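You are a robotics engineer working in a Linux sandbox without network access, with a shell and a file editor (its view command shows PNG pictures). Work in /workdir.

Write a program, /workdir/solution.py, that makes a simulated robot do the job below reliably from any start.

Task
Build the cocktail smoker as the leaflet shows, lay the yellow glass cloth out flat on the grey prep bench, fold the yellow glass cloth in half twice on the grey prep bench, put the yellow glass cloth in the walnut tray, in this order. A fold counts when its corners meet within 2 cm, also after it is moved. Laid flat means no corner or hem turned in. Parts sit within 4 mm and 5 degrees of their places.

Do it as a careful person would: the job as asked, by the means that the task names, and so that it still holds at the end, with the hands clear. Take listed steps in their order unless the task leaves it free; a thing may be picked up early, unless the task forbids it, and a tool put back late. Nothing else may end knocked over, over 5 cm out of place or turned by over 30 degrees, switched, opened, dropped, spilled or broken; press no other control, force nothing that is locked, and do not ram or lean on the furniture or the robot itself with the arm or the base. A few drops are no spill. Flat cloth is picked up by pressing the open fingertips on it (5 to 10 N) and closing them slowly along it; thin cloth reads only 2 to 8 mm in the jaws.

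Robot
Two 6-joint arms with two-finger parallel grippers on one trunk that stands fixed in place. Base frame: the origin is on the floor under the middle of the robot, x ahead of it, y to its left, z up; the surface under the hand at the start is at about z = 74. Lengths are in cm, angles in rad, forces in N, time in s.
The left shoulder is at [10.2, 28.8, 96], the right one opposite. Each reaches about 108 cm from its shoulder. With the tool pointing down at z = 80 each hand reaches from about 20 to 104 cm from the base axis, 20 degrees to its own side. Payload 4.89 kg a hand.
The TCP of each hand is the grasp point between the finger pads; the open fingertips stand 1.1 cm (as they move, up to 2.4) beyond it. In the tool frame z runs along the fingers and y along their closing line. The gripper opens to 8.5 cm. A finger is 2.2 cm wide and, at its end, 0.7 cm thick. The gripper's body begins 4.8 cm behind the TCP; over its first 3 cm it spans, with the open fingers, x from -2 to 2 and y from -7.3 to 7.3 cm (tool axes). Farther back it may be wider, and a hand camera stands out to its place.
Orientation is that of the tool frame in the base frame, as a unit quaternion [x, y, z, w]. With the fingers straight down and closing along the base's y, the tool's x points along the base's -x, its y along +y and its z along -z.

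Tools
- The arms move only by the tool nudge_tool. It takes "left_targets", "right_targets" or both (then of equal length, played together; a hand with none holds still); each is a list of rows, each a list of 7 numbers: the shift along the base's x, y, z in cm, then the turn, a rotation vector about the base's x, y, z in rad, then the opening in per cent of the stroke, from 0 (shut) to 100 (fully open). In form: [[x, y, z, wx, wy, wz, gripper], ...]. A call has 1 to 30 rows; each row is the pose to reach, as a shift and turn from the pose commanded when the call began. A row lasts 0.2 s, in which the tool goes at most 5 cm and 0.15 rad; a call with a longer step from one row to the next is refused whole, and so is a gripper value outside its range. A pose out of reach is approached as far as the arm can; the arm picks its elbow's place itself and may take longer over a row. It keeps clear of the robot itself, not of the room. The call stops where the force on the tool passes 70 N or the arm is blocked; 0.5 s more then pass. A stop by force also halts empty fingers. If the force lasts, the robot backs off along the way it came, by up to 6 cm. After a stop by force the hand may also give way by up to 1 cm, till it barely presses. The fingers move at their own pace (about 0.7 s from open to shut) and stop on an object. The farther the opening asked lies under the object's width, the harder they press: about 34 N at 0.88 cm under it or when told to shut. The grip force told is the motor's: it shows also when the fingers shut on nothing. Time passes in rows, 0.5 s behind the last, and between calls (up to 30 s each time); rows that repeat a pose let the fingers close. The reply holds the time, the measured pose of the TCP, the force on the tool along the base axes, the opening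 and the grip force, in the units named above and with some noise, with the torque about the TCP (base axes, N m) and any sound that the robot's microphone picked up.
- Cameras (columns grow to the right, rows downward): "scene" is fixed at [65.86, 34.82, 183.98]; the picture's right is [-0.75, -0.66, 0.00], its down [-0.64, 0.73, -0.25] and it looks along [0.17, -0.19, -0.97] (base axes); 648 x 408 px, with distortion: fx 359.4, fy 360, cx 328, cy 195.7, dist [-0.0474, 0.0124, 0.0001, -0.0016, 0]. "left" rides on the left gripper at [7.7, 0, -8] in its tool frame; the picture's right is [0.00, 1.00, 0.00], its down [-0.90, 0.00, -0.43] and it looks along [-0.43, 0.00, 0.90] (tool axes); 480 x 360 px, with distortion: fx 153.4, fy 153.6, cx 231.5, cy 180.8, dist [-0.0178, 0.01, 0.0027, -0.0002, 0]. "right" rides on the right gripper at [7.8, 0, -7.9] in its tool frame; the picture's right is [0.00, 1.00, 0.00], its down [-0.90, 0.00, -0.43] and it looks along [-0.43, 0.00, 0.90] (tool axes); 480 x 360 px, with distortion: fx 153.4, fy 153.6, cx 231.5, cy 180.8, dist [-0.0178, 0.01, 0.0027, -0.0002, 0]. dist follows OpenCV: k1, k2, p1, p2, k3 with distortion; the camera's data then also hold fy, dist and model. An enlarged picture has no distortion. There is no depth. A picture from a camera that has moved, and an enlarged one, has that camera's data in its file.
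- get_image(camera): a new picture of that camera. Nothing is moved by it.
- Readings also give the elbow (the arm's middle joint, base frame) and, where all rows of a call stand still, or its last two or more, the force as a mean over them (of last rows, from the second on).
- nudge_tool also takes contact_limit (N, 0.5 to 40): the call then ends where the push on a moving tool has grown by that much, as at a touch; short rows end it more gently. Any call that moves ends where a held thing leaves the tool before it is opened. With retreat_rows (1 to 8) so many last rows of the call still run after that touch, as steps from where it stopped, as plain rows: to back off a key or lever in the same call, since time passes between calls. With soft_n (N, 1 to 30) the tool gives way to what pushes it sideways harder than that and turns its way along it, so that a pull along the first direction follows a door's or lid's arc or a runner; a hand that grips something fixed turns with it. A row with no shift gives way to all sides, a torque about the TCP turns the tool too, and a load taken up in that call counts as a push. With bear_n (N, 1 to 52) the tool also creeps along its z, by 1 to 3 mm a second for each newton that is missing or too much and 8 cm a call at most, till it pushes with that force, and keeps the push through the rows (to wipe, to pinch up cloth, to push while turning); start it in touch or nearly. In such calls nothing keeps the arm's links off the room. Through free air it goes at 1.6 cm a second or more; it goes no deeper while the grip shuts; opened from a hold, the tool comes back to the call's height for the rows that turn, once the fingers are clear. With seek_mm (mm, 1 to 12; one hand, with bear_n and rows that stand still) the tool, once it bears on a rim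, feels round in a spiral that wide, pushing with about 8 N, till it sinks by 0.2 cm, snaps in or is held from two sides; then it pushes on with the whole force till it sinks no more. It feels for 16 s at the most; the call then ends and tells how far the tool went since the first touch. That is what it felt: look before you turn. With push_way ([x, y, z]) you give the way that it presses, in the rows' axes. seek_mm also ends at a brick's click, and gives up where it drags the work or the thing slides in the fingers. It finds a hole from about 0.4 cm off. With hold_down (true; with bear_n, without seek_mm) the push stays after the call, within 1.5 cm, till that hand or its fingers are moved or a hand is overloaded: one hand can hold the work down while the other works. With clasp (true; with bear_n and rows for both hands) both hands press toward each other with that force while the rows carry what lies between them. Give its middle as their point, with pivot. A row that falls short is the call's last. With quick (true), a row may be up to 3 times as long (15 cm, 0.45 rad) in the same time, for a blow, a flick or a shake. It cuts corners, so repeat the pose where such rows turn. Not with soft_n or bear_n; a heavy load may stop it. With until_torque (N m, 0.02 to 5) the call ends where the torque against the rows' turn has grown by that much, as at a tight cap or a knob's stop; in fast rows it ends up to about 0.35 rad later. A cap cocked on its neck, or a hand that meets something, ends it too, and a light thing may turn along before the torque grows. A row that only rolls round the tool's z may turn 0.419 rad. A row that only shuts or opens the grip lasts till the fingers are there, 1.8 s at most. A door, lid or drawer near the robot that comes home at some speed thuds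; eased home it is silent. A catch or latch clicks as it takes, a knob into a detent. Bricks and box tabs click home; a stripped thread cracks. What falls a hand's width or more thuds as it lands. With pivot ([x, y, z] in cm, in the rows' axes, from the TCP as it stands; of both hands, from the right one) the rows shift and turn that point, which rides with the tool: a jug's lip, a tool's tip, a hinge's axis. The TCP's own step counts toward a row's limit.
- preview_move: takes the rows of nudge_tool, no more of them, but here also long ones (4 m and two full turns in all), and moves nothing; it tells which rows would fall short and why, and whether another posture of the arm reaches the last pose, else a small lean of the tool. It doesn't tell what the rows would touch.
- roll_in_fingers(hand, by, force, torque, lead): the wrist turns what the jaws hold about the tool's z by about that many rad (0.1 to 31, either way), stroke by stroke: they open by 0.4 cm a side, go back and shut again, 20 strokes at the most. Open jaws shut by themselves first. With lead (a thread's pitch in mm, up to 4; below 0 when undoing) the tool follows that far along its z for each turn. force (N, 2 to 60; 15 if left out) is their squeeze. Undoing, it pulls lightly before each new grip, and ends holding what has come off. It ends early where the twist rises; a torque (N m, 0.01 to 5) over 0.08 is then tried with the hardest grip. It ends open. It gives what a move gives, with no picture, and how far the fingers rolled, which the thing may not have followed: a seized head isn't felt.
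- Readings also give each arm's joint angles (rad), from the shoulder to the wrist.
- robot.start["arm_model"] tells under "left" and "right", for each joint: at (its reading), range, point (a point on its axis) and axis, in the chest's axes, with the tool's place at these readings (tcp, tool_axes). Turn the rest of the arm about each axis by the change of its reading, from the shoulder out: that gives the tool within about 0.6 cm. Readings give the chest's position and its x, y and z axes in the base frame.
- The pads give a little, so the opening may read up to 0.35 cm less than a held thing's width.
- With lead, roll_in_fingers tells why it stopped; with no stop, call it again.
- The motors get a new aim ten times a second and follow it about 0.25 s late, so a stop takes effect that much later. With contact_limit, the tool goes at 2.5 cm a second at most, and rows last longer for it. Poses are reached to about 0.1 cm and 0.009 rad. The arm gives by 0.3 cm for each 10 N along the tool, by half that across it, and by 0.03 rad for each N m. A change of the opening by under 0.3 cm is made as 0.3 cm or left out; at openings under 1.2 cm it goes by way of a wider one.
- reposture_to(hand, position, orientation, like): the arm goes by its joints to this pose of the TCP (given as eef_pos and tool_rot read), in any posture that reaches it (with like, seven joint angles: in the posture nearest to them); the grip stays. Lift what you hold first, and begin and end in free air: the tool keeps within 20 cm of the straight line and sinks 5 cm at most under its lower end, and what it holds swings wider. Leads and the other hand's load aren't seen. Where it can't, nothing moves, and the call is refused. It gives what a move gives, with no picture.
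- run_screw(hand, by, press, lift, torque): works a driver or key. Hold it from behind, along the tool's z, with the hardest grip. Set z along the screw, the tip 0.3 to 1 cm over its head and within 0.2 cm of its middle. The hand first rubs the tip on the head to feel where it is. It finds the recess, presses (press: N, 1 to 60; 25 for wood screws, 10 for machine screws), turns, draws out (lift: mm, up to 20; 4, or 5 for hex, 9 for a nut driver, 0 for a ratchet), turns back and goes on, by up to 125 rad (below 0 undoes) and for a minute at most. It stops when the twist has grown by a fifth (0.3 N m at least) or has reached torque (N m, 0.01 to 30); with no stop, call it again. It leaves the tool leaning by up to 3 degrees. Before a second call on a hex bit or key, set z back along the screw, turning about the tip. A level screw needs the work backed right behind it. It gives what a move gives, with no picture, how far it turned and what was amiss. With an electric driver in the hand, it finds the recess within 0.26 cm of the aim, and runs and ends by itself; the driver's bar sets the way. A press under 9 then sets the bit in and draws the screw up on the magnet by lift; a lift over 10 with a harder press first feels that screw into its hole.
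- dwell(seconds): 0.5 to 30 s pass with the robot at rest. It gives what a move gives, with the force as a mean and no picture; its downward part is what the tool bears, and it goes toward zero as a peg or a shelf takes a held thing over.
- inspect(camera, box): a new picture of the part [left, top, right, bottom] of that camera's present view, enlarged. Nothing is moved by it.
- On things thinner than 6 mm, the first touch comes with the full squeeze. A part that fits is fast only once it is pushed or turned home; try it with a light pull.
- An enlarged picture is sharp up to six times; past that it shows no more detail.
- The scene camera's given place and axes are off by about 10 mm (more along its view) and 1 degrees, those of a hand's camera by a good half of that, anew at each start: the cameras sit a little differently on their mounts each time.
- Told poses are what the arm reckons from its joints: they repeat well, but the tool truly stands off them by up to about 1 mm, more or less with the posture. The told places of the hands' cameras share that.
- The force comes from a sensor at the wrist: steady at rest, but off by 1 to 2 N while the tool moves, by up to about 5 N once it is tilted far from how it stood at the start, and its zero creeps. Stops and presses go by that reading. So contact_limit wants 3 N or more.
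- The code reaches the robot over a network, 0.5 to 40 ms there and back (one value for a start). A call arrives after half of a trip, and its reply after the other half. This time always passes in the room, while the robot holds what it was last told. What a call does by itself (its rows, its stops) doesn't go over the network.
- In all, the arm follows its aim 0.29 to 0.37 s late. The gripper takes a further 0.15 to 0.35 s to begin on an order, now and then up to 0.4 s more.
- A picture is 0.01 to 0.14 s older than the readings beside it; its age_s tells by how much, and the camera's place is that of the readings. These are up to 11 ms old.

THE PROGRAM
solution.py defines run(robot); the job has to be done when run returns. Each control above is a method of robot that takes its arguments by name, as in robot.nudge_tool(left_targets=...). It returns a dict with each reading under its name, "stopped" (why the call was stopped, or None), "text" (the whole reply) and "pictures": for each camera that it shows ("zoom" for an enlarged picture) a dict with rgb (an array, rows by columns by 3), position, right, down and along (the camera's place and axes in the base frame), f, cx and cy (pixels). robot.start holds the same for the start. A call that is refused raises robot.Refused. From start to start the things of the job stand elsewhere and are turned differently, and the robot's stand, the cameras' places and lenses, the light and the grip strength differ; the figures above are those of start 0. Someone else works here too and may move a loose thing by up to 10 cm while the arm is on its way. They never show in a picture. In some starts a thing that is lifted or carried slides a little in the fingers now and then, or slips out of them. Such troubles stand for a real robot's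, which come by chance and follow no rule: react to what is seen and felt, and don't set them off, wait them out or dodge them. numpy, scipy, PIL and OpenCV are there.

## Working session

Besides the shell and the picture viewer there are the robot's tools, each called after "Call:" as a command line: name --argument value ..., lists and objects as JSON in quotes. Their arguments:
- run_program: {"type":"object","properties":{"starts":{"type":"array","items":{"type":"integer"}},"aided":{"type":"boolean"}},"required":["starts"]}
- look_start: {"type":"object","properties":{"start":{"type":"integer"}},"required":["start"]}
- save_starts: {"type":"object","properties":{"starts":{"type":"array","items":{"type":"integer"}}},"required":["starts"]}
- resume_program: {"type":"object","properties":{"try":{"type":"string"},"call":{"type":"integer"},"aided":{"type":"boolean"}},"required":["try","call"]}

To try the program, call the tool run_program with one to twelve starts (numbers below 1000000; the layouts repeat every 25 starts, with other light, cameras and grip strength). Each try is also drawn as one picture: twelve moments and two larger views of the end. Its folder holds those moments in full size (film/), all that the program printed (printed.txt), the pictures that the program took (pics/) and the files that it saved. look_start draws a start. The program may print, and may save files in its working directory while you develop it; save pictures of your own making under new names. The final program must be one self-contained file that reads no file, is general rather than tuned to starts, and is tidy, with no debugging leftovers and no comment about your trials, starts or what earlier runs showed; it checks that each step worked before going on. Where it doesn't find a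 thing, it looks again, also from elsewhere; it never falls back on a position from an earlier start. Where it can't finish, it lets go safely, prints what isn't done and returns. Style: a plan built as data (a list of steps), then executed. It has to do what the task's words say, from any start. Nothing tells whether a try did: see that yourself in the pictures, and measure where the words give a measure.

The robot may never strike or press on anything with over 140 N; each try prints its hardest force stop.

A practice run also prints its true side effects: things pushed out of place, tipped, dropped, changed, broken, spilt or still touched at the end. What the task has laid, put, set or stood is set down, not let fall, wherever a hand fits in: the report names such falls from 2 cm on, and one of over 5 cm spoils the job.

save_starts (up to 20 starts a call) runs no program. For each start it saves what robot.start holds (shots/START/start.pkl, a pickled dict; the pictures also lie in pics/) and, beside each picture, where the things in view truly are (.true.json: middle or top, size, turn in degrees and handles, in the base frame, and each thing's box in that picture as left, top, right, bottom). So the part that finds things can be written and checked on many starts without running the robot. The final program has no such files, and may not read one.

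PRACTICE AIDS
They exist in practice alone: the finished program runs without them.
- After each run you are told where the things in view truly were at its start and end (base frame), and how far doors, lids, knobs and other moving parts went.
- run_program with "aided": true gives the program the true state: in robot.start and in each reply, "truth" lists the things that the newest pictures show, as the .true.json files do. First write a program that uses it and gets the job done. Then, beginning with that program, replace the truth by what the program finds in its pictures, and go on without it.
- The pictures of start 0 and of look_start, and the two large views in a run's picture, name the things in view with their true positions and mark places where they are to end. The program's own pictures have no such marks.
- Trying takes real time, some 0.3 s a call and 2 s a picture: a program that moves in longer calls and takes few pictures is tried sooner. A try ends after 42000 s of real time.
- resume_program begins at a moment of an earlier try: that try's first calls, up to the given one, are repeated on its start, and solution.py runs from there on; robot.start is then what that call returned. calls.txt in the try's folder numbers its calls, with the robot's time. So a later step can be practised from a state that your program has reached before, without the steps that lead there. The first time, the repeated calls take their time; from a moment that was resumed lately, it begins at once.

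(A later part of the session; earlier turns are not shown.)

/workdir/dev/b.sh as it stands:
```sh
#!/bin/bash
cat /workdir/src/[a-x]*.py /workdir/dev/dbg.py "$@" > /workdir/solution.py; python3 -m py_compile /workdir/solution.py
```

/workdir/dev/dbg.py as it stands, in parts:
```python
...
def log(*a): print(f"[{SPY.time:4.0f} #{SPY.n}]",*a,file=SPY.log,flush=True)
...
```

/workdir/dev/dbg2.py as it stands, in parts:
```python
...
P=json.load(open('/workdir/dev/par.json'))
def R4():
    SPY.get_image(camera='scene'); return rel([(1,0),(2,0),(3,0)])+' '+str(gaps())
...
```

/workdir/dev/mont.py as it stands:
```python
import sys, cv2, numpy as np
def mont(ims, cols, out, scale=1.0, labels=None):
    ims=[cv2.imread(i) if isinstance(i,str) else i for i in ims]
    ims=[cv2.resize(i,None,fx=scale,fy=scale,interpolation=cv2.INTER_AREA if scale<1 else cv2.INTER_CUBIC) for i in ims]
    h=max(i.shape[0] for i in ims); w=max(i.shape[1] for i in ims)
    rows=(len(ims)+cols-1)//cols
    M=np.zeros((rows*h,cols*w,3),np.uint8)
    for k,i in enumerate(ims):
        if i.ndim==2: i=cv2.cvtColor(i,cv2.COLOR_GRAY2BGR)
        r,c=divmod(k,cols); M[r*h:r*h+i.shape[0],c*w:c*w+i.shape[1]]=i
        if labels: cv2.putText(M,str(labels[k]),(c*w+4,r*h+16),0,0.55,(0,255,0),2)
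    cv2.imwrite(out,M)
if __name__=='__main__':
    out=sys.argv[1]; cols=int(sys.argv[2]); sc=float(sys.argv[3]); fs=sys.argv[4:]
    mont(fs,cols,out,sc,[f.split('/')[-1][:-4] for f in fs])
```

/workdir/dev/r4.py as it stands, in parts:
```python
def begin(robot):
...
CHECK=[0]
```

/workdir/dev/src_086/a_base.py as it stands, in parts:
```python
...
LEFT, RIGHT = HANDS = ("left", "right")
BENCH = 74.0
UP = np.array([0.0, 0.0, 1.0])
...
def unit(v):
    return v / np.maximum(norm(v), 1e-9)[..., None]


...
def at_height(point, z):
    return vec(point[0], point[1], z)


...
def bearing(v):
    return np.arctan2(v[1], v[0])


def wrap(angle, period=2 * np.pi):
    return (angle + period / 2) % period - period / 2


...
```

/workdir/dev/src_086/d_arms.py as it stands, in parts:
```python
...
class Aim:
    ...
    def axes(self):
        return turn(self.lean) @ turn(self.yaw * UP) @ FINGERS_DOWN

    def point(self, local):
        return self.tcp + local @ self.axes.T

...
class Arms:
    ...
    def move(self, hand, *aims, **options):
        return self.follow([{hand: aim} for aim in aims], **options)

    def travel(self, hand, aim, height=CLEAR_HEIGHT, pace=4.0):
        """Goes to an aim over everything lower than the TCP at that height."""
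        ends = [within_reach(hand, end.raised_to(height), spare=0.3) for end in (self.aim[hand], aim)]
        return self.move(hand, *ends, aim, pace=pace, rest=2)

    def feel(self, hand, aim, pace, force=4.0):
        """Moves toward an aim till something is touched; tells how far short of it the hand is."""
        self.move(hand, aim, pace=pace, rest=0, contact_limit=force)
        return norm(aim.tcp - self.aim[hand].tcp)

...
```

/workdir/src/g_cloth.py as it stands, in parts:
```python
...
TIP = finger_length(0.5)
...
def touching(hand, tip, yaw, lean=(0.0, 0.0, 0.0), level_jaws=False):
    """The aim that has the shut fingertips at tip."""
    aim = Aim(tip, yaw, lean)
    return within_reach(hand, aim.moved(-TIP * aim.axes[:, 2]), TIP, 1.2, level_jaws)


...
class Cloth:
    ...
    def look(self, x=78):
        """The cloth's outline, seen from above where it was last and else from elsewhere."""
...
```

Call:
run_program --starts '[2117,2122,2115,2111,2103,2112,2124,2100,2106,2107,2109,2121]' --aided true

```text
start 2117: the program ran to its end; ended at 721 s after 309 calls; force stops 0; side effects: none; picture: runs/087_start2117/film.png
truly, at the start (base frame, cm): serving slate middle [65.4, 36.7, 75.1], turned -10.0 degrees; small rocks glass middle [88.7, 44.4, 78.7], turned 138.0 degrees; oak smoker top middle [92.3, 27.2, 77.0], turned -26.0 degrees; steel burner cup middle [84.0, 28.7, 76.2], turned 91.0 degrees; dark smoker lid middle [77.2, 28.2, 75.7], turned -27.0 degrees; yellow glass cloth middle [81.9, -1.3, 76.0], its own corners [[84.1, -10.0, 74.1], [72.7, -2.2, 74.4], [70.1, -5.6, 74.4], [95.0, 2.1, 74.1]], 34% lying open; grey prep bench top [96.8, 2.3, 74.0], turned -90.0 degrees; cloth tray top [76.7, -36.9, 74.6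], turned -103.0 degrees; walnut tray middle [76.7, -36.9, 75.3], turned -103.0 degrees; smoker board middle [86.8, 35.6, 74.4], turned -90.0 degrees
truly, at the end (base frame, cm): serving slate middle [65.4, 36.7, 75.1], turned -10.0 degrees; small rocks glass middle [65.4, 36.7, 79.2], turned 138.0 degrees; oak smoker top middle [65.4, 36.7, 84.2], turned -26.0 degrees; dark smoker lid middle [65.3, 36.7, 87.3], turned -26.0 degrees; yellow glass cloth middle [76.1, -36.5, 75.0], its own corners [[65.8, -40.1, 76.0], [65.7, -40.7, 75.5], [65.7, -40.5, 75.3], [65.3, -40.1, 74.7]], 27% lying open; grey prep bench top [96.8, 2.3, 74.0], turned -90.0 degrees; cloth tray top [76.7, -36.9, 74.6], turned -103.0 degrees; walnut tray middle [76.7, -36.9, 75.3], turned -103.0 degrees; smoker board middle [86.8, 35.6, 74.4], turned -90.0 degrees; small white bowl middle [65.3, -62.2, 75.4], turned 180.0 degrees
The job is done.

start 2122: the program ran to its end; ended at 751 s after 327 calls; force stops 0; side effects: none; picture: runs/087_start2122/film.png
truly, at the start (base frame, cm): serving slate middle [65.7, 30.8, 75.1], turned 14.0 degrees; small rocks glass middle [91.0, 47.7, 77.8], turned -98.0 degrees; oak smoker top middle [95.2, 26.5, 77.0], turned 170.0 degrees; steel burner cup middle [86.5, 28.6, 76.2], turned 143.0 degrees; dark smoker lid middle [79.5, 25.9, 75.9], turned 78.0 degrees; yellow glass cloth middle [81.9, -1.3, 76.0], its own corners [[84.1, -10.0, 74.1], [72.7, -2.2, 74.4], [70.1, -5.6, 74.4], [95.0, 2.1, 74.1]], 34% lying open; grey prep bench top [96.8, 2.3, 74.0], turned -90.0 degrees; cloth tray top [77.7, -29.1, 74.6], turned -91.0 degrees; walnut tray middle [77.7, -29.1, 75.3], turned -91.0 degrees
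truly, at the end (base frame, cm): serving slate middle [65.7, 30.8, 75.1], turned 14.0 degrees; small rocks glass middle [65.7, 30.7, 79.2], turned -99.0 degrees; oak smoker top middle [65.8, 30.7, 84.2], turned 170.0 degrees; dark smoker lid middle [65.8, 30.7, 87.3], turned 78.0 degrees; yellow glass cloth middle [77.5, -29.2, 75.0], its own corners [[68.4, -35.4, 75.6], [68.9, -36.2, 75.3], [68.4, -36.1, 75.2], [68.4, -36.4, 74.7]], 26% lying open; grey prep bench top [96.8, 2.3, 74.0], turned -90.0 degrees; cloth tray top [77.7, -29.1, 74.6], turned -91.0 degrees; walnut tray middle [77.7, -29.1, 75.3], turned -91.0 degrees; smoker board middle [85.8, 33.0, 74.4], turned -81.0 degrees; small white bowl middle [65.3, -62.2, 75.4], turned 180.0 degrees
The job is done.

start 2115: the program ran to its end; ended at 698 s after 309 calls; force stops 0; side effects: none; picture: runs/087_start2115/film.png
truly, at the start (base frame, cm): serving slate middle [67.3, 31.6, 75.1], turned -65.0 degrees; small rocks glass middle [93.8, 53.9, 77.8], turned -91.0 degrees; oak smoker top middle [93.0, 30.3, 77.0], turned -47.0 degrees; steel burner cup middle [82.4, 48.2, 76.2], turned 99.0 degrees; dark smoker lid middle [82.8, 38.9, 75.9], turned -118.0 degrees; yellow glass cloth middle [81.9, 3.7, 76.0], its own corners [[84.1, -5.0, 74.1], [72.7, 2.8, 74.4], [70.1, -0.6, 74.4], [95.0, 7.1, 74.1]], 34% lying open; grey prep bench top [96.8, 7.3, 74.0], turned -90.0 degrees; cloth tray top [76.8, -29.6, 74.6], turned -92.0 degrees; walnut tray middle [76.8, -29.6, 75.3], turned -92.0 degrees; smoker board middle [88.3, 39.5, 74.4], turned -93.0 degrees
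truly, at the end (base frame, cm): serving slate middle [67.3, 31.6, 75.1], turned -65.0 degrees; small rocks glass middle [67.3, 31.7, 79.2], turned -91.0 degrees; oak smoker top middle [67.3, 31.6, 84.2], turned -46.0 degrees; dark smoker lid middle [67.3, 31.6, 87.3], turned -114.0 degrees; yellow glass cloth middle [75.4, -29.7, 74.9], its own corners [[66.4, -35.8, 75.4], [66.6, -36.3, 75.3], [66.1, -36.1, 75.2], [65.9, -36.3, 74.7]], 26% lying open; grey prep bench top [96.8, 7.3, 74.0], turned -90.0 degrees; cloth tray top [76.8, -29.6, 74.6], turned -92.0 degrees; walnut tray middle [76.8, -29.6, 75.3], turned -92.0 degrees; small white bowl middle [65.3, -57.2, 75.4], turned 180.0 degrees; smoker board middle [88.3, 39.5, 74.4], turned -93.0 degrees; cedar block middle [78.3, -64.2, 78.9], turned -90.0 degrees
The job is done.

start 2111: the program ran to its end; ended at 724 s after 309 calls; force stops 0; side effects: none; picture: runs/087_start2111/film.png
truly, at the start (base frame, cm): serving slate middle [66.9, 54.8, 75.1], turned -33.0 degrees; small rocks glass middle [93.5, 63.1, 78.7], turned 91.0 degrees; oak smoker top middle [94.2, 48.8, 77.0], turned -177.0 degrees; steel burner cup middle [82.8, 59.9, 76.2], turned -169.0 degrees; dark smoker lid middle [81.2, 48.6, 75.9], turned 0.0 degrees; yellow glass cloth middle [82.0, 18.7, 76.0], its own corners [[84.1, 10.0, 74.1], [72.7, 17.8, 74.4], [70.1, 14.4, 74.4], [95.0, 22.1, 74.1]], 34% lying open; grey prep bench top [96.8, 22.3, 74.0], turned -90.0 degrees; cloth tray top [77.1, -17.6, 74.6], turned -88.0 degrees; walnut tray middle [77.1, -17.6, 75.3], turned -88.0 degrees
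truly, at the end (base frame, cm): serving slate middle [66.9, 54.8, 75.1], turned -33.0 degrees; small rocks glass middle [66.9, 54.9, 79.2], turned 91.0 degrees; yellow glass cloth middle [76.5, -16.7, 75.0], its own corners [[68.0, -24.0, 75.7], [68.2, -24.4, 75.3], [68.4, -24.6, 75.2], [68.6, -24.9, 74.7]], 27% lying open; grey prep bench top [96.8, 22.3, 74.0], turned -90.0 degrees; cloth tray top [77.1, -17.6, 74.6], turned -88.0 degrees; small white bowl middle [65.3, -42.2, 75.4], turned 180.0 degrees; cedar block middle [78.3, -49.2, 78.9], turned -90.0 degrees; walnut tray middle [77.1, -17.6, 75.3], turned -88.0 degrees; smoker board middle [86.3, 55.9, 74.4], turned -93.0 degrees
The job is done.

start 2103: the program ran to its end; ended at 802 s after 357 calls; force stops 0; side effects: none; picture: runs/087_start2103/film.png
truly, at the start (base frame, cm): serving slate middle [65.5, 27.2, 75.1], turned -97.0 degrees; small rocks glass middle [96.6, 39.5, 78.4], turned 5.0 degrees; oak smoker top middle [95.0, 26.7, 77.0], turned -162.0 degrees; steel burner cup middle [81.0, 44.5, 75.4], turned -129.0 degrees; dark smoker lid middle [82.3, 33.9, 75.9], turned -13.0 degrees; yellow glass cloth middle [81.9, -1.3, 76.0], its own corners [[84.1, -10.0, 74.1], [72.7, -2.2, 74.4], [70.1, -5.6, 74.4], [95.0, 2.1, 74.1]], 34% lying open; grey prep bench top [96.8, 2.3, 74.0], turned -90.0 degrees; cloth tray top [77.9, -37.2, 74.6], turned -88.0 degrees; smoker board middle [87.0, 32.9, 74.4], turned -83.0 degrees
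truly, at the end (base frame, cm): serving slate middle [65.5, 27.2, 75.1], turned -97.0 degrees; small rocks glass middle [65.5, 27.2, 79.2], turned 5.0 degrees; oak smoker top middle [65.5, 27.2, 84.2], turned -164.0 degrees; dark smoker lid middle [65.4, 27.1, 87.3], turned -11.0 degrees; yellow glass cloth middle [77.4, -36.7, 75.0], its own corners [[68.9, -44.0, 75.7], [69.0, -44.1, 75.3], [69.1, -44.5, 75.2], [69.3, -44.7, 74.7]], 27% lying open; grey prep bench top [96.8, 2.3, 74.0], turned -90.0 degrees; cloth tray top [77.9, -37.2, 74.6], turned -88.0 degrees; walnut tray middle [77.9, -37.2, 75.3], turned -88.0 degrees; small white bowl middle [65.3, -62.2, 75.4], turned 180.0 degrees; smoker board middle [87.0, 32.9, 74.4], turned -83.0 degrees
The job is done.

start 2112: the program ran to its end; ended at 755 s after 326 calls; force stops 0; side effects: none; picture: runs/087_start2112/film.png
truly, at the start (base frame, cm): serving slate middle [66.5, 29.5, 75.1], turned 153.0 degrees; small rocks glass middle [97.3, 46.6, 77.8], turned 87.0 degrees; oak smoker top middle [93.3, 29.8, 77.0], turned 135.0 degrees; steel burner cup middle [82.5, 22.5, 75.4], turned 174.0 degrees; dark smoker lid middle [82.8, 43.8, 75.9], turned 151.0 degrees; yellow glass cloth middle [81.9, -1.3, 76.0], its own corners [[84.1, -10.0, 74.1], [72.7, -2.2, 74.4], [70.1, -5.6, 74.4], [95.0, 2.1, 74.1]], 34% lying open; grey prep bench top [96.8, 2.3, 74.0], turned -90.0 degrees; cloth tray top [76.7, -36.6, 74.6], turned -85.0 degrees; walnut tray middle [76.7, -36.6, 75.3], turned -85.0 degrees; smoker board middle [86.8, 34.7, 74.4], turned -90.0 degrees
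truly, at the end (base frame, cm): serving slate middle [66.5, 29.5, 75.1], turned 153.0 degrees; small rocks glass middle [66.5, 29.6, 79.2], turned 87.0 degrees; oak smoker top middle [66.5, 29.6, 84.2], turned 135.0 degrees; dark smoker lid middle [66.5, 29.6, 87.3], turned 151.0 degrees; yellow glass cloth middle [75.7, -36.5, 75.0], its own corners [[66.9, -43.4, 75.5], [67.0, -43.6, 75.3], [66.6, -43.4, 75.2], [66.4, -43.4, 74.7]], 27% lying open; grey prep bench top [96.8, 2.3, 74.0], turned -90.0 degrees; cloth tray top [76.7, -36.6, 74.6], turned -85.0 degrees; walnut tray middle [76.7, -36.6, 75.3], turned -85.0 degrees; smoker board middle [86.8, 34.7, 74.4], turned -90.0 degrees; small white bowl middle [65.3, -62.2, 75.4], turned 180.0 degrees
The job is done.

start 2124: the program ran to its end; ended at 718 s after 308 calls; force stops 0; side effects: none; picture: runs/087_start2124/film.png
truly, at the start (base frame, cm): serving slate middle [68.5, 41.9, 75.1], turned 99.0 degrees; small rocks glass middle [95.5, 47.8, 78.7], turned -117.0 degrees; oak smoker top middle [93.2, 36.2, 77.0], turned 144.0 degrees; steel burner cup middle [81.9, 55.7, 75.5], turned -8.0 degrees; dark smoker lid middle [80.6, 35.4, 75.9], turned -139.0 degrees; yellow glass cloth middle [81.9, 8.7, 76.0], its own corners [[84.1, 0.0, 74.1], [72.7, 7.8, 74.4], [70.1, 4.4, 74.4], [95.0, 12.1, 74.1]], 34% lying open; grey prep bench top [96.8, 12.3, 74.0], turned -90.0 degrees; cloth tray top [75.7, -23.4, 74.6], turned -87.0 degrees; walnut tray middle [75.7, -23.4, 75.3], turned -87.0 degrees; smoker board middle [87.2, 44.1, 74.4], turned -93.0 degrees
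truly, at the end (base frame, cm): serving slate middle [68.5, 41.9, 75.1], turned 99.0 degrees; small rocks glass middle [68.5, 41.9, 79.2], turned -117.0 degrees; oak smoker top middle [68.5, 41.8, 84.2], turned 144.0 degrees; dark smoker lid middle [68.4, 41.8, 87.3], turned -138.0 degrees; yellow glass cloth middle [75.6, -23.7, 74.9], its own corners [[67.0, -31.0, 75.4], [67.0, -31.1, 75.2], [67.1, -31.3, 75.1], [67.1, -31.4, 74.7]], 26% lying open; grey prep bench top [96.8, 12.3, 74.0], turned -90.0 degrees; cloth tray top [75.7, -23.4, 74.6], turned -87.0 degrees; small white bowl middle [65.3, -52.2, 75.4], turned 180.0 degrees; walnut tray middle [75.7, -23.4, 75.3], turned -87.0 degrees; smoker board middle [87.2, 44.1, 74.4], turned -93.0 degrees; cedar block middle [78.3, -59.2, 78.9], turned -90.0 degrees
The job is done.

start 2100: the program ran to its end; ended at 807 s after 358 calls; force stops 0; side effects: none; picture: runs/087_start2100/film.png
truly, at the start (base frame, cm): serving slate middle [67.6, 31.7, 75.1], turned -116.0 degrees; small rocks glass middle [90.2, 48.8, 77.8], turned -44.0 degrees; oak smoker top middle [93.7, 28.8, 77.0], turned -179.0 degrees; steel burner cup middle [84.3, 37.9, 76.2], turned -179.0 degrees; dark smoker lid middle [83.4, 31.5, 75.9], turned 87.0 degrees; yellow glass cloth middle [81.9, -1.3, 76.0], its own corners [[84.1, -10.0, 74.1], [72.7, -2.2, 74.4], [70.1, -5.6, 74.4], [95.0, 2.1, 74.1]], 34% lying open; grey prep bench top [96.8, 2.3, 74.0], turned -90.0 degrees; cloth tray top [75.5, -36.6, 74.6], turned -86.0 degrees; walnut tray middle [75.5, -36.6, 75.3], turned -86.0 degrees; smoker board middle [89.4, 33.5, 74.4], turned -89.0 degrees
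truly, at the end (base frame, cm): serving slate middle [67.6, 31.7, 75.1], turned -116.0 degrees; small rocks glass middle [67.6, 31.6, 79.2], turned -45.0 degrees; oak smoker top middle [67.7, 31.7, 84.2], turned -179.0 degrees; dark smoker lid middle [67.7, 31.8, 87.3], turned 81.0 degrees; yellow glass cloth middle [74.5, -36.8, 75.0], its own corners [[66.3, -44.2, 75.6], [66.5, -44.4, 75.2], [66.2, -44.5, 75.1], [66.2, -44.8, 74.8]], 27% lying open; grey prep bench top [96.8, 2.3, 74.0], turned -90.0 degrees; cloth tray top [75.5, -36.6, 74.6], turned -86.0 degrees; walnut tray middle [75.5, -36.6, 75.3], turned -86.0 degrees; small white bowl middle [65.3, -62.2, 75.4], turned 180.0 degrees; smoker board middle [89.4, 33.5, 74.4], turned -89.0 degrees
The job is done.

start 2106: the program ran to its end; ended at 741 s after 327 calls; force stops 0; side effects: none; picture: runs/087_start2106/film.png
truly, at the start (base frame, cm): serving slate middle [65.1, 29.4, 75.1], turned 158.0 degrees; small rocks glass middle [94.0, 46.1, 78.4], turned 126.0 degrees; oak smoker top middle [90.8, 28.7, 77.0], turned -131.0 degrees; steel burner cup middle [82.8, 42.3, 76.2], turned 160.0 degrees; dark smoker lid middle [79.0, 29.3, 75.9], turned 24.0 degrees; yellow glass cloth middle [81.9, -1.3, 76.0], its own corners [[84.1, -10.0, 74.1], [72.7, -2.2, 74.4], [70.1, -5.6, 74.4], [95.0, 2.1, 74.1]], 34% lying open; grey prep bench top [96.8, 2.3, 74.0], turned -90.0 degrees; cloth tray top [76.7, -34.6, 74.6], turned -86.0 degrees; smoker board middle [84.8, 36.4, 74.4], turned -99.0 degrees; walnut tray middle [76.7, -34.6, 75.3], turned -86.0 degrees
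truly, at the end (base frame, cm): serving slate middle [65.1, 29.4, 75.1], turned 158.0 degrees; small rocks glass middle [65.2, 29.4, 79.2], turned 84.0 degrees; oak smoker top middle [65.1, 29.4, 84.2], turned -133.0 degrees; dark smoker lid middle [65.2, 29.4, 87.3], turned 54.0 degrees; yellow glass cloth middle [76.3, -34.2, 75.0], its own corners [[67.9, -41.6, 75.5], [68.1, -41.8, 75.4], [67.9, -41.9, 75.3], [67.6, -41.9, 74.7]], 27% lying open; grey prep bench top [96.8, 2.3, 74.0], turned -90.0 degrees; cloth tray top [76.7, -34.6, 74.6], turned -86.0 degrees; walnut tray middle [76.7, -34.6, 75.3], turned -86.0 degrees; smoker board middle [84.8, 36.4, 74.4], turned -99.0 degrees; small white bowl middle [65.3, -62.2, 75.4], turned 180.0 degrees
The job is done.

start 2107: the program ran to its end; ended at 731 s after 309 calls; force stops 0; side effects: none; picture: runs/087_start2107/film.png
truly, at the start (base frame, cm): serving slate middle [66.4, 44.5, 75.1], turned 89.0 degrees; small rocks glass middle [89.0, 63.5, 77.8], turned -42.0 degrees; oak smoker top middle [96.2, 39.5, 77.0], turned 148.0 degrees; steel burner cup middle [84.3, 52.6, 76.2], turned 171.0 degrees; dark smoker lid middle [80.2, 40.8, 75.9], turned 170.0 degrees; yellow glass cloth middle [81.9, 13.7, 76.0], its own corners [[84.1, 5.0, 74.1], [72.7, 12.8, 74.4], [70.1, 9.4, 74.4], [95.0, 17.1, 74.1]], 34% lying open; grey prep bench top [96.8, 17.3, 74.0], turned -90.0 degrees; cloth tray top [75.3, -16.5, 74.6], turned -96.0 degrees; walnut tray middle [75.3, -16.5, 75.3], turned -96.0 degrees
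truly, at the end (base frame, cm): serving slate middle [66.4, 44.5, 75.1], turned 89.0 degrees; small rocks glass middle [66.4, 44.5, 79.2], turned -42.0 degrees; oak smoker top middle [66.4, 44.5, 84.2], turned 148.0 degrees; dark smoker lid middle [66.4, 44.5, 87.3], turned 158.0 degrees; yellow glass cloth middle [75.1, -16.7, 75.0], its own corners [[65.5, -22.4, 75.6], [65.6, -22.7, 75.5], [65.9, -23.1, 75.4], [66.0, -23.4, 74.8]], 26% lying open; grey prep bench top [96.8, 17.3, 74.0], turned -90.0 degrees; cloth tray top [75.3, -16.5, 74.6], turned -96.0 degrees; small white bowl middle [65.3, -47.2, 75.4], turned 180.0 degrees; cedar block middle [78.3, -54.2, 78.9], turned -90.0 degrees; walnut tray middle [75.3, -16.5, 75.3], turned -96.0 degrees; smoker board middle [88.5, 47.4, 74.4], turned -99.0 degrees
The job is done.

start 2109: the program ran to its end; ended at 705 s after 309 calls; force stops 0; side effects: none; picture: runs/087_start2109/film.png
truly, at the start (base frame, cm): serving slate middle [71.9, 42.8, 75.1], turned -59.0 degrees; small rocks glass middle [94.8, 63.0, 77.8], turned -27.0 degrees; oak smoker top middle [96.0, 38.7, 76.6], turned 148.0 degrees; steel burner cup middle [86.5, 59.1, 76.2], turned 89.0 degrees; dark smoker lid middle [85.5, 39.4, 75.7], turned -90.0 degrees; yellow glass cloth middle [86.9, 13.7, 76.0], its own corners [[89.1, 5.0, 74.1], [77.7, 12.8, 74.4], [75.1, 9.4, 74.4], [100.0, 17.1, 74.1]], 34% lying open; grey prep bench top [101.8, 17.3, 74.0], turned -90.0 degrees; cloth tray top [80.0, -20.4, 74.6], turned -89.0 degrees; walnut tray middle [80.0, -20.4, 75.3], turned -89.0 degrees
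truly, at the end (base frame, cm): serving slate middle [71.9, 42.8, 75.1], turned -59.0 degrees; small rocks glass middle [71.9, 42.9, 79.2], turned -27.0 degrees; oak smoker top middle [71.9, 42.9, 84.2], turned -154.0 degrees; dark smoker lid middle [71.9, 42.9, 87.3], turned -165.0 degrees; yellow glass cloth middle [80.5, -20.5, 74.9], its own corners [[71.8, -27.5, 75.4], [72.0, -28.0, 75.4], [72.2, -28.0, 75.2], [72.2, -28.1, 74.7]], 26% lying open; grey prep bench top [101.8, 17.3, 74.0], turned -90.0 degrees; cloth tray top [80.0, -20.4, 74.6], turned -89.0 degrees; small white bowl middle [70.3, -47.2, 75.4], turned 180.0 degrees; walnut tray middle [80.0, -20.4, 75.3], turned -89.0 degrees; cedar block middle [83.3, -54.2, 78.9], turned -90.0 degrees; smoker board middle [91.8, 49.8, 74.4], turned -90.0 degrees
The job is done.

start 2121: the program ran to its end; ended at 762 s after 327 calls; force stops 0; side effects: none; picture: runs/087_start2121/film.png
truly, at the start (base frame, cm): serving slate middle [66.9, 30.9, 75.1], turned 134.0 degrees; small rocks glass middle [94.8, 44.9, 78.6], turned 131.0 degrees; oak smoker top middle [91.4, 31.2, 77.0], turned -179.0 degrees; steel burner cup middle [82.1, 34.8, 76.2], turned 106.0 degrees; dark smoker lid middle [80.2, 26.4, 75.9], turned -23.0 degrees; yellow glass cloth middle [81.9, -1.3, 76.0], its own corners [[84.1, -10.0, 74.1], [72.7, -2.2, 74.4], [70.1, -5.6, 74.4], [95.0, 2.1, 74.1]], 34% lying open; grey prep bench top [96.8, 2.3, 74.0], turned -90.0 degrees; cloth tray top [79.3, -32.8, 74.6], turned -91.0 degrees; walnut tray middle [79.3, -32.8, 75.3], turned -91.0 degrees; smoker board middle [87.1, 35.9, 74.4], turned -89.0 degrees
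truly, at the end (base frame, cm): serving slate middle [66.9, 30.9, 75.1], turned 134.0 degrees; small rocks glass middle [67.0, 30.9, 79.2], turned 131.0 degrees; oak smoker top middle [67.0, 30.9, 84.2], turned -179.0 degrees; dark smoker lid middle [66.9, 30.9, 87.3], turned -21.0 degrees; yellow glass cloth middle [79.8, -33.1, 75.0], its own corners [[70.9, -39.9, 75.5], [70.8, -40.3, 75.0], [71.3, -40.3, 74.9], [71.4, -40.7, 74.7]], 27% lying open; grey prep bench top [96.8, 2.3, 74.0], turned -90.0 degrees; cloth tray top [79.3, -32.8, 74.6], turned -91.0 degrees; walnut tray middle [79.3, -32.8, 75.3], turned -91.0 degrees; smoker board middle [87.1, 35.9, 74.4], turned -89.0 degrees; small white bowl middle [65.3, -62.2, 75.4], turned 180.0 degrees
The job is done.
```

```bash
cd /workdir; cp -r src dev/src_087; for d in runs/087_start*; do echo == $d; grep -hE "SMOKER|FLAT|FOLD|STOWED|RAISE|STOP|SOUND|GAP" $d/log.txt | cut -c1-150; done
```

```text
== runs/087_start2100
[ 288 #88] SMOKER [ 0.  -0.1  4.1]/0 [0.1 0.  9.1]/0 [ 0.1  0.  11. ]/0 [ 0.1  0.1 12.2]/0
[ 586 #188] FLAT 1076 m0.56 [ 0.  -0.1  0.2 -0.1  0.4 -0.3] z[0.  0.  0.  0.4]
[ 651 #211] FOLD [-0.3  0.4  0.2] [ 0.  -0.1  1. ]  [27.69 19.46]
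[ 722 #235] FOLD [-0.2 -0.2] [0.1 0.1] [ 0.2 -0.3] z[0 1 2 3] 1.0 [20.27 14.03]
[ 803 #258] STOWED [0.  0.3] [0.3 0.4] [0.1 0.6] z[0 1 2 3] 1.0
== runs/087_start2103
[ 279 #88] SMOKER [0.  0.  4.1]/0 [0.  0.  9.1]/0 [ 0.  -0.1 11. ]/0 [-0.1 -0.1 12.2]/0
[ 579 #188] FLAT 1082 m0.67 [ 0.1 -0.2  0.4 -0.2  0.3 -0.3] z[0. 0. 0. 0.]
[ 645 #211] FOLD [0.  0.8 0.1] [ 0.2 -0.2  1.2]  [27.65 19.55]
[ 717 #235] FOLD [-0.1 -0.3] [-0.3 -0.5] [ 0.  -0.6] z[0 1 2 3] 1.0 [20.33 13.97]
[ 798 #258] STOWED [-0.2  0.2] [-0.3  0.6] [-0.4  0.7] z[0 1 2 3] 1.3
== runs/087_start2106
[ 228 #76] SMOKER [0.1 0.  4.1]/0 [0.  0.  9.1]/0 [ 0.  0. 11.]/0 [ 0.1  0.  12.2]/0
[ 519 #176] FLAT 1082 m0.54 [ 0.1 -0.2  0.2  0.1  0.4 -0.2] z[0.  0.  0.  0.1]
[ 585 #199] FOLD [-0.1  0.2  0.2] [0.  0.3 0.9]  [27.74 19.49]
[ 656 #223] FOLD [0.3 0. ] [0.5 0.1] [ 0.5 -0.2] z[0 1 2 3] 0.9 [20.25 13.95]
[ 737 #246] STOWED [0.3 0. ] [0.5 0.1] [0.3 0.3] z[0 1 2 3] 0.9
== runs/087_start2107
[ 237 #76] SMOKER [0.  0.  4.1]/0 [0.  0.  9.1]/0 [ 0.   0.1 11. ]/0 [ 0.   0.  12.2]/0
[ 504 #160] FLAT 1088 m0.39 [ 0.1 -0.3  0.   0.3  0.1 -0. ] z[0.  0.  0.  0.3]
[ 572 #183] FOLD [0.2 0.2 0.1] [-0.8 -0.5  1.5]  [27.86 19.6 ]
[ 646 #207] FOLD [-0.3  0.1] [-0.5 -0.8] [-0.6 -0.7] z[0 1 2 3] 2.0 [20.3  13.98]
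[ 726 #230] STOWED [-0.1  0.3] [-0.4  0.7] [-0.5  1. ] z[0 1 2 3] 1.4
== runs/087_start2109
[ 232 #76] SMOKER [0.  0.1 4.1]/0 [0.  0.1 9.1]/0 [ 0.1  0.1 11. ]/0 [ 0.   0.1 12.2]/0
[ 487 #160] FLAT 1087 m0.67 [ 0.2 -0.2  0.2  0.2  0.4 -0.2] z[0. 0. 0. 0.]
[ 552 #183] FOLD [0.2 0.2 0.2] [0.4 0.3 0.8]  [27.92 19.7 ]
[ 622 #207] FOLD [ 0.2 -0.3] [ 0.4 -0.7] [ 0.2 -0.6] z[0 1 2 3] 0.9 [20.35 14.02]
[ 701 #230] STOWED [0.  0.1] [-0.2  0.1] [-0.4  0.6] z[0 1 2 3] 1.0
== runs/087_start2111
[ 234 #76] SMOKER [0.  0.1 4.1]/0 [0.1 0.1 9.1]/0 [ 0.   0.2 11. ]/0 [ 0.1  0.3 12.2]/0
[ 497 #160] FLAT 1084 m0.73 [ 0.1 -0.2 -0.3  0.1  0.2 -0.4] z[0. 0. 0. 0.]
[ 565 #183] FOLD [0.  0.1 0.2] [ 0.4 -0.3  1.2]  [28.09 19.7 ]
[ 638 #207] FOLD [-0.2 -0.4] [-0.1 -0.8] [-0.3 -0.8] z[0 1 2 3] 1.2 [20.39 14.08]
[ 719 #230] STOWED [-0.2  0.3] [-0.4  0.5] [-0.6  0.9] z[0 1 2 3] 1.5
== runs/087_start2112
[ 232 #76] SMOKER [0.  0.1 4.1]/0 [0.  0.1 9.1]/0 [ 0.   0.1 11. ]/0 [ 0.   0.1 12.2]/0
[ 531 #176] FLAT 1082 m0.48 [ 0.1 -0.1  0.4  0.1  0.4 -0. ] z[0.  0.  0.  0.3]
[ 597 #199] FOLD [0.  0.5 0.3] [-0.1  0.3  0.6]  [27.8  19.61]
[ 670 #223] FOLD [0.3 0. ] [0.7 0.2] [0.9 0.1] z[0 1 2 3] 1.1 [20.24 13.93]
[ 750 #246] STOWED [0.2 0. ] [ 0.6 -0.2] [0.5 0. ] z[0 1 2 3] 0.9
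== runs/087_start2115
[ 226 #76] SMOKER [0.  0.1 4.1]/0 [0.  0.  9.1]/0 [ 0.  0. 11.]/0 [ 0.   0.  12.2]/0
[ 482 #160] FLAT 1091 m0.66 [ 0.  -0.3  0.2 -0.1  0.2 -0.3] z[0. 0. 0. 0.]
[ 546 #183] FOLD [-0.1  0.   0.2] [0.  0.2 1.3]  [27.98 19.68]
[ 616 #207] FOLD [ 0.1 -0.2] [0.7 0.1] [ 0.5 -0.1] z[0 1 2 3] 0.9 [20.31 14.15]
[ 694 #230] STOWED [0.2 0.2] [0.7 0. ] [0.5 0.5] z[0 1 2 3] 1.0
== runs/087_start2117
[ 234 #76] SMOKER [0.  0.  4.1]/0 [0.  0.  9.1]/0 [-0.1  0.  11. ]/0 [-0.1  0.  12.2]/0
[ 495 #160] FLAT 1079 m0.64 [ 0.  -0.2  0.4 -0.1  0.3 -0.3] z[0.  0.  0.2 0. ]
[ 562 #183] FOLD [0.2 0.8 0.4] [-0.3  0.6  0.6]  [27.84 19.56]
[ 635 #207] FOLD [0.6 0.3] [0.9 0.3] [0.  0.5] z[0 1 2 3] 2.1 [19.81 13.94]
[ 716 #230] STOWED [ 0.4 -0.4] [ 0.4 -0.6] [0.5 0. ] z[0 1 2 3] 1.4
== runs/087_start2121
[ 232 #76] SMOKER [0.1 0.  4.1]/0 [0.1 0.  9.1]/0 [ 0.1  0.  11. ]/0 [ 0.   0.  12.2]/0
[ 536 #176] FLAT 1084 m0.59 [ 0.1 -0.3  0.1  0.   0.2 -0.2] z[0. 0. 0. 0.]
[ 602 #199] FOLD [0.4 0.1 0.2] [0.3 0.  1. ]  [27.76 19.65]
[ 676 #223] FOLD [ 0.  -0.3] [ 0.2 -1. ] [ 0.1 -0.9] z[0 1 2 3] 1.1 [20.25 13.95]
[ 758 #246] STOWED [-0.1  0.4] [-0.6  0.4] [-0.5  0.8] z[0 1 2 3] 1.2
== runs/087_start2122
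[ 232 #76] SMOKER [ 0.  -0.1  4.1]/0 [ 0.1 -0.1  9.1]/0 [ 0.1 -0.1 11. ]/0 [ 0.1 -0.1 12.2]/0
[ 529 #176] FLAT 1079 m0.67 [ 0.  -0.1  0.3 -0.1  0.5 -0.4] z[0. 0. 0. 0.]
[ 594 #199] FOLD [-0.6  0.   0.1] [ 0.3 -0.4  1.2]  [28.   19.57]
[ 666 #223] FOLD [-0.3 -0.4] [0.  0.1] [-0.4 -0.6] z[0 1 2 3] 1.0 [20.26 14.  ]
[ 747 #246] STOWED [0.  0.3] [0.5 0.2] [0. 1.] z[0 1 2 3] 1.3
== runs/087_start2124
[ 236 #76] SMOKER [0.  0.  4.1]/0 [ 0.  -0.1  9.1]/0 [-0.1 -0.1 11. ]/0 [-0.1 -0.1 12.2]/0
[ 496 #160] FLAT 1079 m0.42 [ 0.1 -0.1  0.3  0.1  0.4 -0.1] z[0.  0.  0.  0.1]
[ 562 #183] FOLD [0.  0.5 0.9] [0.2 0.2 1. ]  [27.75 19.65]
[ 634 #207] FOLD [ 0.2 -0.3] [ 0.1 -0.5] [ 0.1 -0.5] z[0 1 2 3] 0.7 [20.1  13.86]
[ 714 #230] STOWED [0.  0.1] [-0.1  0.3] [-0.1  0.4] z[0 1 2 3] 0.8
```

```bash
cd /workdir && for s in 2107 2117 2111; do echo == $s; awk '/FLAT/{f=1} f' runs/087_start$s/log.txt | grep -E "look area|FOLD|STOWED|SHOVE" | sed -E 's/\[\(\[.*TRUE/TRUE/' | cut -c1-210; done; ls runs/087_start2117/pics | grep png | tail -22 | tr '\n' ' '
```

```text
== 2107
[ 504 #160] SHOVE [-4.53 -0.05] 0.01
[ 522 #168] look area 1075 box [74.36 12.72] -0.01 [39.1 27.5] m0.98 TRUE ([[94.1, -1.0, 74.1], [54.8, -1.0, 72.8], [55.7, 26.5, 72.2], [93.9, 26.5, 74.4]], 1.0)
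[ 572 #183] look area 548 box [70.71 12.93] 1.57 [27.86 19.6 ] m0.47 TRUE ([[80.5, -0.7, 74.1], [80.7, -0.5, 74.2], [79.4, 26.3, 75.8], [80.2, 26.8, 74.3]], 0.5)
[ 572 #183] FOLD [0.2 0.2 0.1] [-0.8 -0.5  1.5]  [27.86 19.6 ]
[ 572 #183] SHOVE [-2.63 -0.23] -1.57
[ 597 #192] look area 541 box [68.44 12.67] 0.02 [27.33 19.71] m0.70 TRUE ([[55.1, 2.7, 73.1], [55.1, 2.5, 73.6], [81.7, 4.2, 75.8], [82.2, 3.3, 74.3]], 0.5)
[ 646 #207] look area 286 box [75.19 12.25] -1.56 [20.3  13.98] m0.57 TRUE ([[81.6, 2.7, 75.9], [81.7, 2.6, 75.7], [81.9, 3.5, 75.4], [82.2, 3.4, 74.1]], 0.27)
[ 646 #207] FOLD [-0.3  0.1] [-0.5 -0.8] [-0.6 -0.7] z[0 1 2 3] 2.0 [20.3  13.98]
[ 649 #208] look area 137 box [74.78  5.79] 0.16 [13.78 10.2 ] m2.15 TRUE ([[81.6, 2.7, 75.9], [81.7, 2.6, 75.7], [81.9, 3.5, 75.4], [82.2, 3.4, 74.1]], 0.27)
[ 649 #208] SHOVE [-9.72 -1.2 ] -2.19
[ 677 #217] look area 286 box [65.61 11.09] -0.60 [20.21 14.16] m0.58 TRUE ([[53.7, 11.3, 75.2], [53.6, 11.3, 75.1], [54.2, 10.6, 74.9], [54.3, 10.5, 73.6]], 0.27)
[ 726 #230] look area 282 box [ 75.09 -17.  ] -0.01 [20.24 13.99] m0.44 TRUE ([[65.5, -22.4, 75.6], [65.6, -22.7, 75.5], [65.9, -23.1, 75.4], [66.0, -23.4, 74.8]], 0.26)
[ 726 #230] STOWED [-0.1  0.3] [-0.4  0.7] [-0.5  1. ] z[0 1 2 3] 1.4
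== 2117
[ 495 #160] SHOVE [-3.99 -0.01] -0.01
[ 512 #168] look area 1064 box [74.12  4.97] 0.01 [38.93 27.37] m0.89 TRUE ([[93.9, -8.9, 74.1], [55.0, -8.3, 72.6], [54.7, 19.0, 73.1], [93.8, 18.7, 74.1]], 1.0)
[ 562 #183] look area 545 box [70.56  5.11] -1.55 [27.84 19.56] m0.30 TRUE ([[80.5, -8.8, 74.1], [80.7, -8.0, 74.5], [80.0, 19.4, 74.7], [80.3, 18.8, 74.1]], 0.51)
[ 562 #183] FOLD [0.2 0.8 0.4] [-0.3  0.6  0.6]  [27.84 19.56]
[ 562 #183] SHOVE [-2.49 -0.11] -1.59
[ 586 #192] look area 538 box [68.37  4.74] 0.02 [27.43 19.55] m0.48 TRUE ([[55.2, -5.0, 72.4], [55.1, -5.1, 73.9], [82.4, -4.6, 74.7], [81.9, -4.8, 74.1]], 0.52)
[ 635 #207] look area 279 box [74.78  4.41] 1.57 [19.81 13.94] m0.46 TRUE ([[80.8, -4.8, 76.1], [81.7, -5.0, 74.7], [81.4, -5.0, 74.5], [80.8, -5.3, 74.1]], 0.28)
[ 635 #207] FOLD [0.6 0.3] [0.9 0.3] [0.  0.5] z[0 1 2 3] 2.1 [19.81 13.94]
[ 638 #208] look area 235 box [74.73  1.81] -1.49 [18.23 13.26] m2.55 TRUE ([[80.8, -4.8, 76.1], [81.7, -5.0, 74.7], [81.4, -5.0, 74.5], [80.8, -5.3, 74.1]], 0.28)
[ 638 #208] SHOVE [-9.52 -4.41] -2.17
[ 666 #217] look area 286 box [65.51 -0.17] -0.59 [20.12 14.3 ] m0.47 TRUE ([[54.0, 0.0, 75.6], [53.6, -0.6, 74.1], [53.8, -0.3, 73.9], [54.5, 0.2, 72.6]], 0.27)
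[ 716 #230] look area 271 box [ 77.13 -36.77] -0.24 [19.7  13.79] m0.68 TRUE ([[65.8, -40.1, 76.0], [65.7, -40.7, 75.5], [65.7, -40.5, 75.3], [65.3, -40.1, 74.7]], 0.27)
[ 716 #230] STOWED [ 0.4 -0.4] [ 0.4 -0.6] [0.5 0. ] z[0 1 2 3] 1.4
== 2111
[ 497 #160] SHOVE [-4.63 -0.2 ] -0.01
[ 515 #168] look area 1073 box [74.4  12.18] -0.01 [38.99 27.55] m0.69 TRUE ([[93.8, -1.8, 74.1], [54.8, -1.2, 72.7], [55.1, 26.2, 72.5], [93.8, 25.8, 74.1]], 1.0)
[ 565 #183] look area 555 box [70.66 11.85] 1.56 [28.09 19.7 ] m0.59 TRUE ([[80.4, -1.9, 74.1], [80.4, -1.8, 74.3], [80.7, 25.5, 75.3], [80.3, 25.8, 74.1]], 0.5)
[ 565 #183] FOLD [0.  0.1 0.2] [ 0.4 -0.3  1.2]  [28.09 19.7 ]
[ 565 #183] SHOVE [-2.46  0.35] -1.56
[ 590 #192] look area 546 box [68.54 12.34] 0.01 [27.37 19.8 ] m0.82 TRUE ([[55.4, 2.3, 72.6], [55.1, 2.4, 73.3], [82.0, 2.6, 75.2], [82.3, 3.0, 74.1]], 0.5)
[ 638 #207] look area 287 box [75.22 11.92] -1.55 [20.39 14.08] m0.56 TRUE ([[81.9, 2.2, 74.9], [82.1, 2.2, 74.7], [82.0, 2.6, 74.5], [82.2, 3.0, 74.1]], 0.26)
[ 638 #207] FOLD [-0.2 -0.4] [-0.1 -0.8] [-0.3 -0.8] z[0 1 2 3] 1.2 [20.39 14.08]
[ 640 #208] look area 157 box [75.41  6.14] 0.14 [13.78 11.53] m2.28 TRUE ([[81.9, 2.2, 74.9], [82.1, 2.2, 74.7], [82.0, 2.6, 74.5], [82.2, 3.0, 74.1]], 0.26)
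[ 640 #208] SHOVE [-9.68 -1.37] -2.19
[ 669 #217] look area 286 box [65.7  10.57] -0.59 [20.22 14.18] m0.59 TRUE ([[53.7, 10.7, 74.5], [53.6, 10.5, 74.2], [53.9, 10.3, 74.0], [54.6, 9.9, 72.8]], 0.27)
[ 719 #230] look area 275 box [ 77.33 -16.57] 0.17 [19.93 13.83] m0.42 TRUE ([[68.0, -24.0, 75.7], [68.2, -24.4, 75.3], [68.4, -24.6, 75.2], [68.6, -24.9, 74.7]], 0.27)
[ 719 #230] STOWED [-0.2  0.3] [-0.4  0.5] [-0.6  0.9] z[0 1 2 3] 1.5
157_zoom.png 158_zoom.png 159_left.png 162_zoom.png 170_scene.png 174_zoom.png 180_scene.png 195_zoom.png 205_zoom.png 229_zoom.png 238_zoom.png 262_zoom.png 272_zoom.png 282_zoom.png 290_zoom.png 301_zoom.png 311_zoom.png 320_zoom.png 322_zoom.png 332_zoom.png 341_right.png 349_zoom.png 
```

```bash
cd /workdir && ls runs/087_start2107/pics | grep png | tail -11 | tr '\n' ' '; A=runs/087_start2117/pics; B=runs/087_start2107/pics; python3 dev/mont.py /workdir/view/a.png 4 0.8 $A/290_zoom.png $A/320_zoom.png $A/332_zoom.png $A/349_zoom.png $(ls $B/*_zoom.png | tail -7 | sed -n '1p;4p;6p;7p')
```

```text
262_zoom.png 271_zoom.png 281_zoom.png 290_zoom.png 301_zoom.png 311_zoom.png 319_zoom.png 321_zoom.png 332_zoom.png 341_right.png 348_zoom.png 
```

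View /workdir/view/a.png

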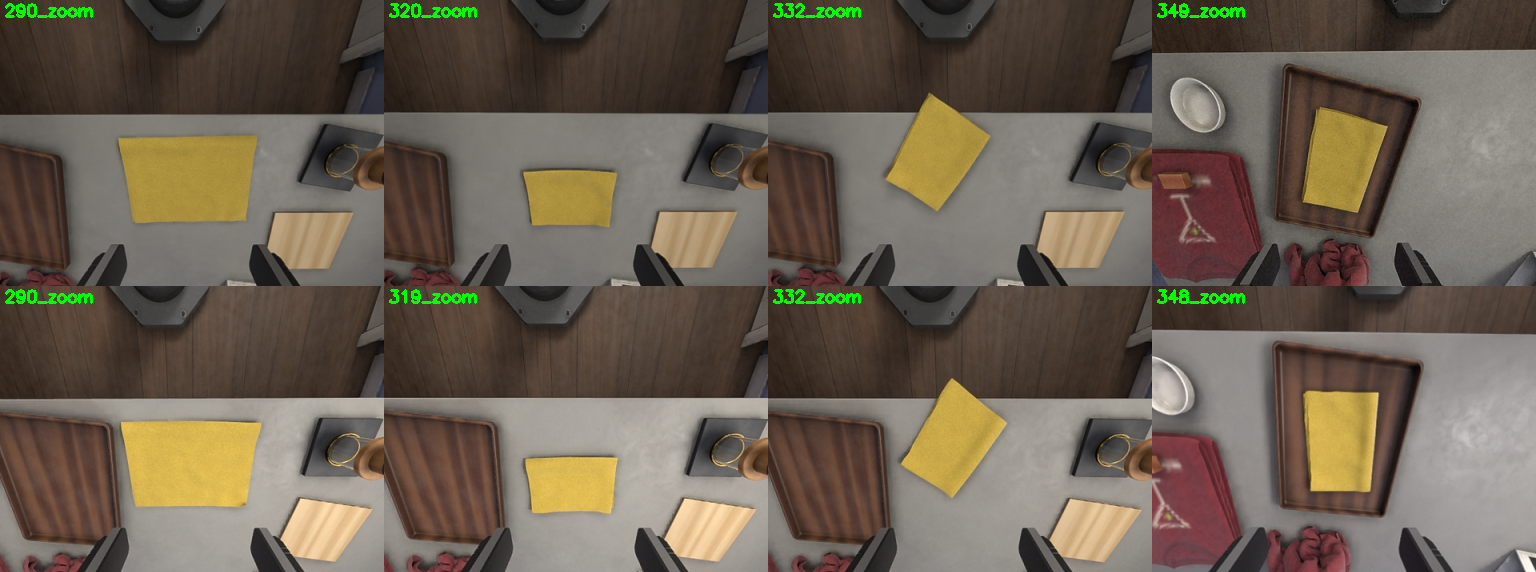

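```bash
cd /workdir && grep -n -B3 -A2 -E "^(26[0-9]|29[0-9]) " /dev/null; sed -n '240,300p' runs/087_start2107/calls.txt | tr '\n' ';'; echo; sed -n '262,290p' runs/087_start2117/calls.txt | tr '\n' ';'; cat > dev/r26.py <<'EOF'
def pat(s,box,corner,skim,inset):
    arms=s.arms; inward=unit(np.sign((box.middle-corner)@box.axes.T)@box.axes)
    yaw=wrap(bearing(inward)+P.get('yaw',0),np.pi)
    def at(d,h): return touching(LEFT,at_height(corner+d*inward,BENCH+h),yaw)
    arms.grip[LEFT]=0
    arms.travel(LEFT,at(4,skim+2)); arms.move(LEFT,at(4,skim),at(inset,skim),pace=1)
    log('skimmed',R4()); arms.feel(LEFT,at(inset,-0.2),0.3,3); log('pressed',R4(),arms.aim[LEFT].point(TIP*UP)); arms.move(LEFT,at(inset,4),pace=1); log('lifted',R4())
def run(robot):
    try:
        cloth=begin(robot); CHECK[0]=1
        box=cloth.look(cloth.edge+10).box; log('before',R4())
        far=sorted(box.corners,key=lambda c:-c[0])[:2]; far.sort(key=lambda c:c[1])
        for skim,inset in P['pats']:
            pat(cloth,box,far[0] if box.size[0]<24 else far[1],skim,inset)
        cloth.look(cloth.edge+10)
    except Exception as e: print('TROUBLE',repr(e)); log(traceback.format_exc())
EOF
echo '{"pats":[[1.3,1.0],[1.3,0.3]]}' > dev/par.json; dev/b.sh dev/r4.py dev/dbg2.py dev/r26.py
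```

```text
240 538.3 s nudge_tool;241 541.9 s nudge_tool;242 543.2 s nudge_tool;243 546.8 s nudge_tool;244 548.6 s nudge_tool;245 548.7 s inspect;246 553.9 s nudge_tool;247 556.0 s nudge_tool;248 558.4 s nudge_tool;249 559.9 s nudge_tool;250 561.4 s nudge_tool;251 566.8 s nudge_tool;252 572.2 s nudge_tool;253 572.2 s inspect;254 574.0 s nudge_tool;255 576.7 s nudge_tool;256 579.3 s nudge_tool;257 581.0 s nudge_tool;258 587.7 s nudge_tool;259 589.3 s nudge_tool;260 590.6 s nudge_tool;261 592.3 s nudge_tool;262 597.3 s nudge_tool;263 597.3 s inspect;264 602.3 s nudge_tool;265 607.3 s nudge_tool;266 610.4 s nudge_tool;267 614.6 s nudge_tool;268 618.1 s nudge_tool;269 619.5 s nudge_tool;270 622.6 s nudge_tool;271 624.2 s nudge_tool;272 624.2 s inspect;273 628.2 s nudge_tool;274 630.4 s nudge_tool;275 632.7 s nudge_tool;276 634.2 s nudge_tool;277 635.8 s nudge_tool;278 641.1 s nudge_tool;279 646.1 s nudge_tool;280 646.1 s inspect;281 648.7 s nudge_tool;282 648.7 s inspect;283 651.7 s nudge_tool;284 654.6 s nudge_tool;285 657.2 s nudge_tool;286 658.8 s nudge_tool;287 665.5 s nudge_tool;288 667.9 s nudge_tool;289 669.2 s nudge_tool;290 671.0 s nudge_tool;291 676.9 s nudge_tool;292 676.9 s inspect;293 680.1 s nudge_tool;294 684.9 s nudge_tool;295 688.0 s nudge_tool;296 692.6 s nudge_tool;297 696.1 s nudge_tool;298 700.5 s nudge_tool;299 704.4 s nudge_tool;300 704.5 s get_image;
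262 586.5 s nudge_tool;263 586.5 s inspect;264 591.3 s nudge_tool;265 596.4 s nudge_tool;266 599.5 s nudge_tool;267 603.6 s nudge_tool;268 607.9 s nudge_tool;269 609.2 s nudge_tool;270 612.3 s nudge_tool;271 614.1 s nudge_tool;272 614.2 s inspect;273 618.1 s nudge_tool;274 620.3 s nudge_tool;275 622.6 s nudge_tool;276 624.1 s nudge_tool;277 625.7 s nudge_tool;278 630.6 s nudge_tool;279 635.0 s nudge_tool;280 635.0 s inspect;281 637.5 s nudge_tool;282 637.5 s inspect;283 640.5 s nudge_tool;284 643.4 s nudge_tool;285 646.1 s nudge_tool;286 647.7 s nudge_tool;287 654.4 s nudge_tool;288 657.1 s nudge_tool;289 658.4 s nudge_tool;290 660.1 s nudge_tool;
```

Call:
resume_program --try "087_start2117" --call 279 --aided true

```text
start 2117: the program ran to its end; ended at 663 s after 23 calls; force stops 0; side effects: none; picture: runs/088_start2117/film.png
truly, at the start (base frame, cm): serving slate middle [65.4, 36.7, 75.1], turned -10.0 degrees; small rocks glass middle [88.7, 44.4, 78.7], turned 138.0 degrees; oak smoker top middle [92.3, 27.2, 77.0], turned -26.0 degrees; steel burner cup middle [84.0, 28.7, 76.2], turned 91.0 degrees; dark smoker lid middle [77.2, 28.2, 75.7], turned -27.0 degrees; yellow glass cloth middle [81.9, -1.3, 76.0], its own corners [[84.1, -10.0, 74.1], [72.7, -2.2, 74.4], [70.1, -5.6, 74.4], [95.0, 2.1, 74.1]], 34% lying open; grey prep bench top [96.8, 2.3, 74.0], turned -90.0 degrees; cloth tray top [76.7, -36.9, 74.6], turned -103.0 degrees; walnut tray middle [76.7, -36.9, 75.3], turned -103.0 degrees; smoker board middle [86.8, 35.6, 74.4], turned -90.0 degrees
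truly, at the end (base frame, cm): serving slate middle [65.4, 36.7, 75.1], turned -10.0 degrees; small rocks glass middle [65.4, 36.7, 79.2], turned 138.0 degrees; oak smoker top middle [65.4, 36.7, 84.2], turned -26.0 degrees; dark smoker lid middle [65.3, 36.7, 87.3], turned -26.0 degrees; yellow glass cloth middle [74.8, 4.2, 74.4], its own corners [[81.5, -5.2, 75.2], [81.7, -5.0, 74.7], [81.4, -5.0, 74.5], [80.8, -5.4, 74.1]], 28% lying open; grey prep bench top [96.8, 2.3, 74.0], turned -90.0 degrees; cloth tray top [76.7, -36.9, 74.6], turned -103.0 degrees; walnut tray middle [76.7, -36.9, 75.3], turned -103.0 degrees; small white bowl middle [65.3, -62.2, 75.4], turned 180.0 degrees
```

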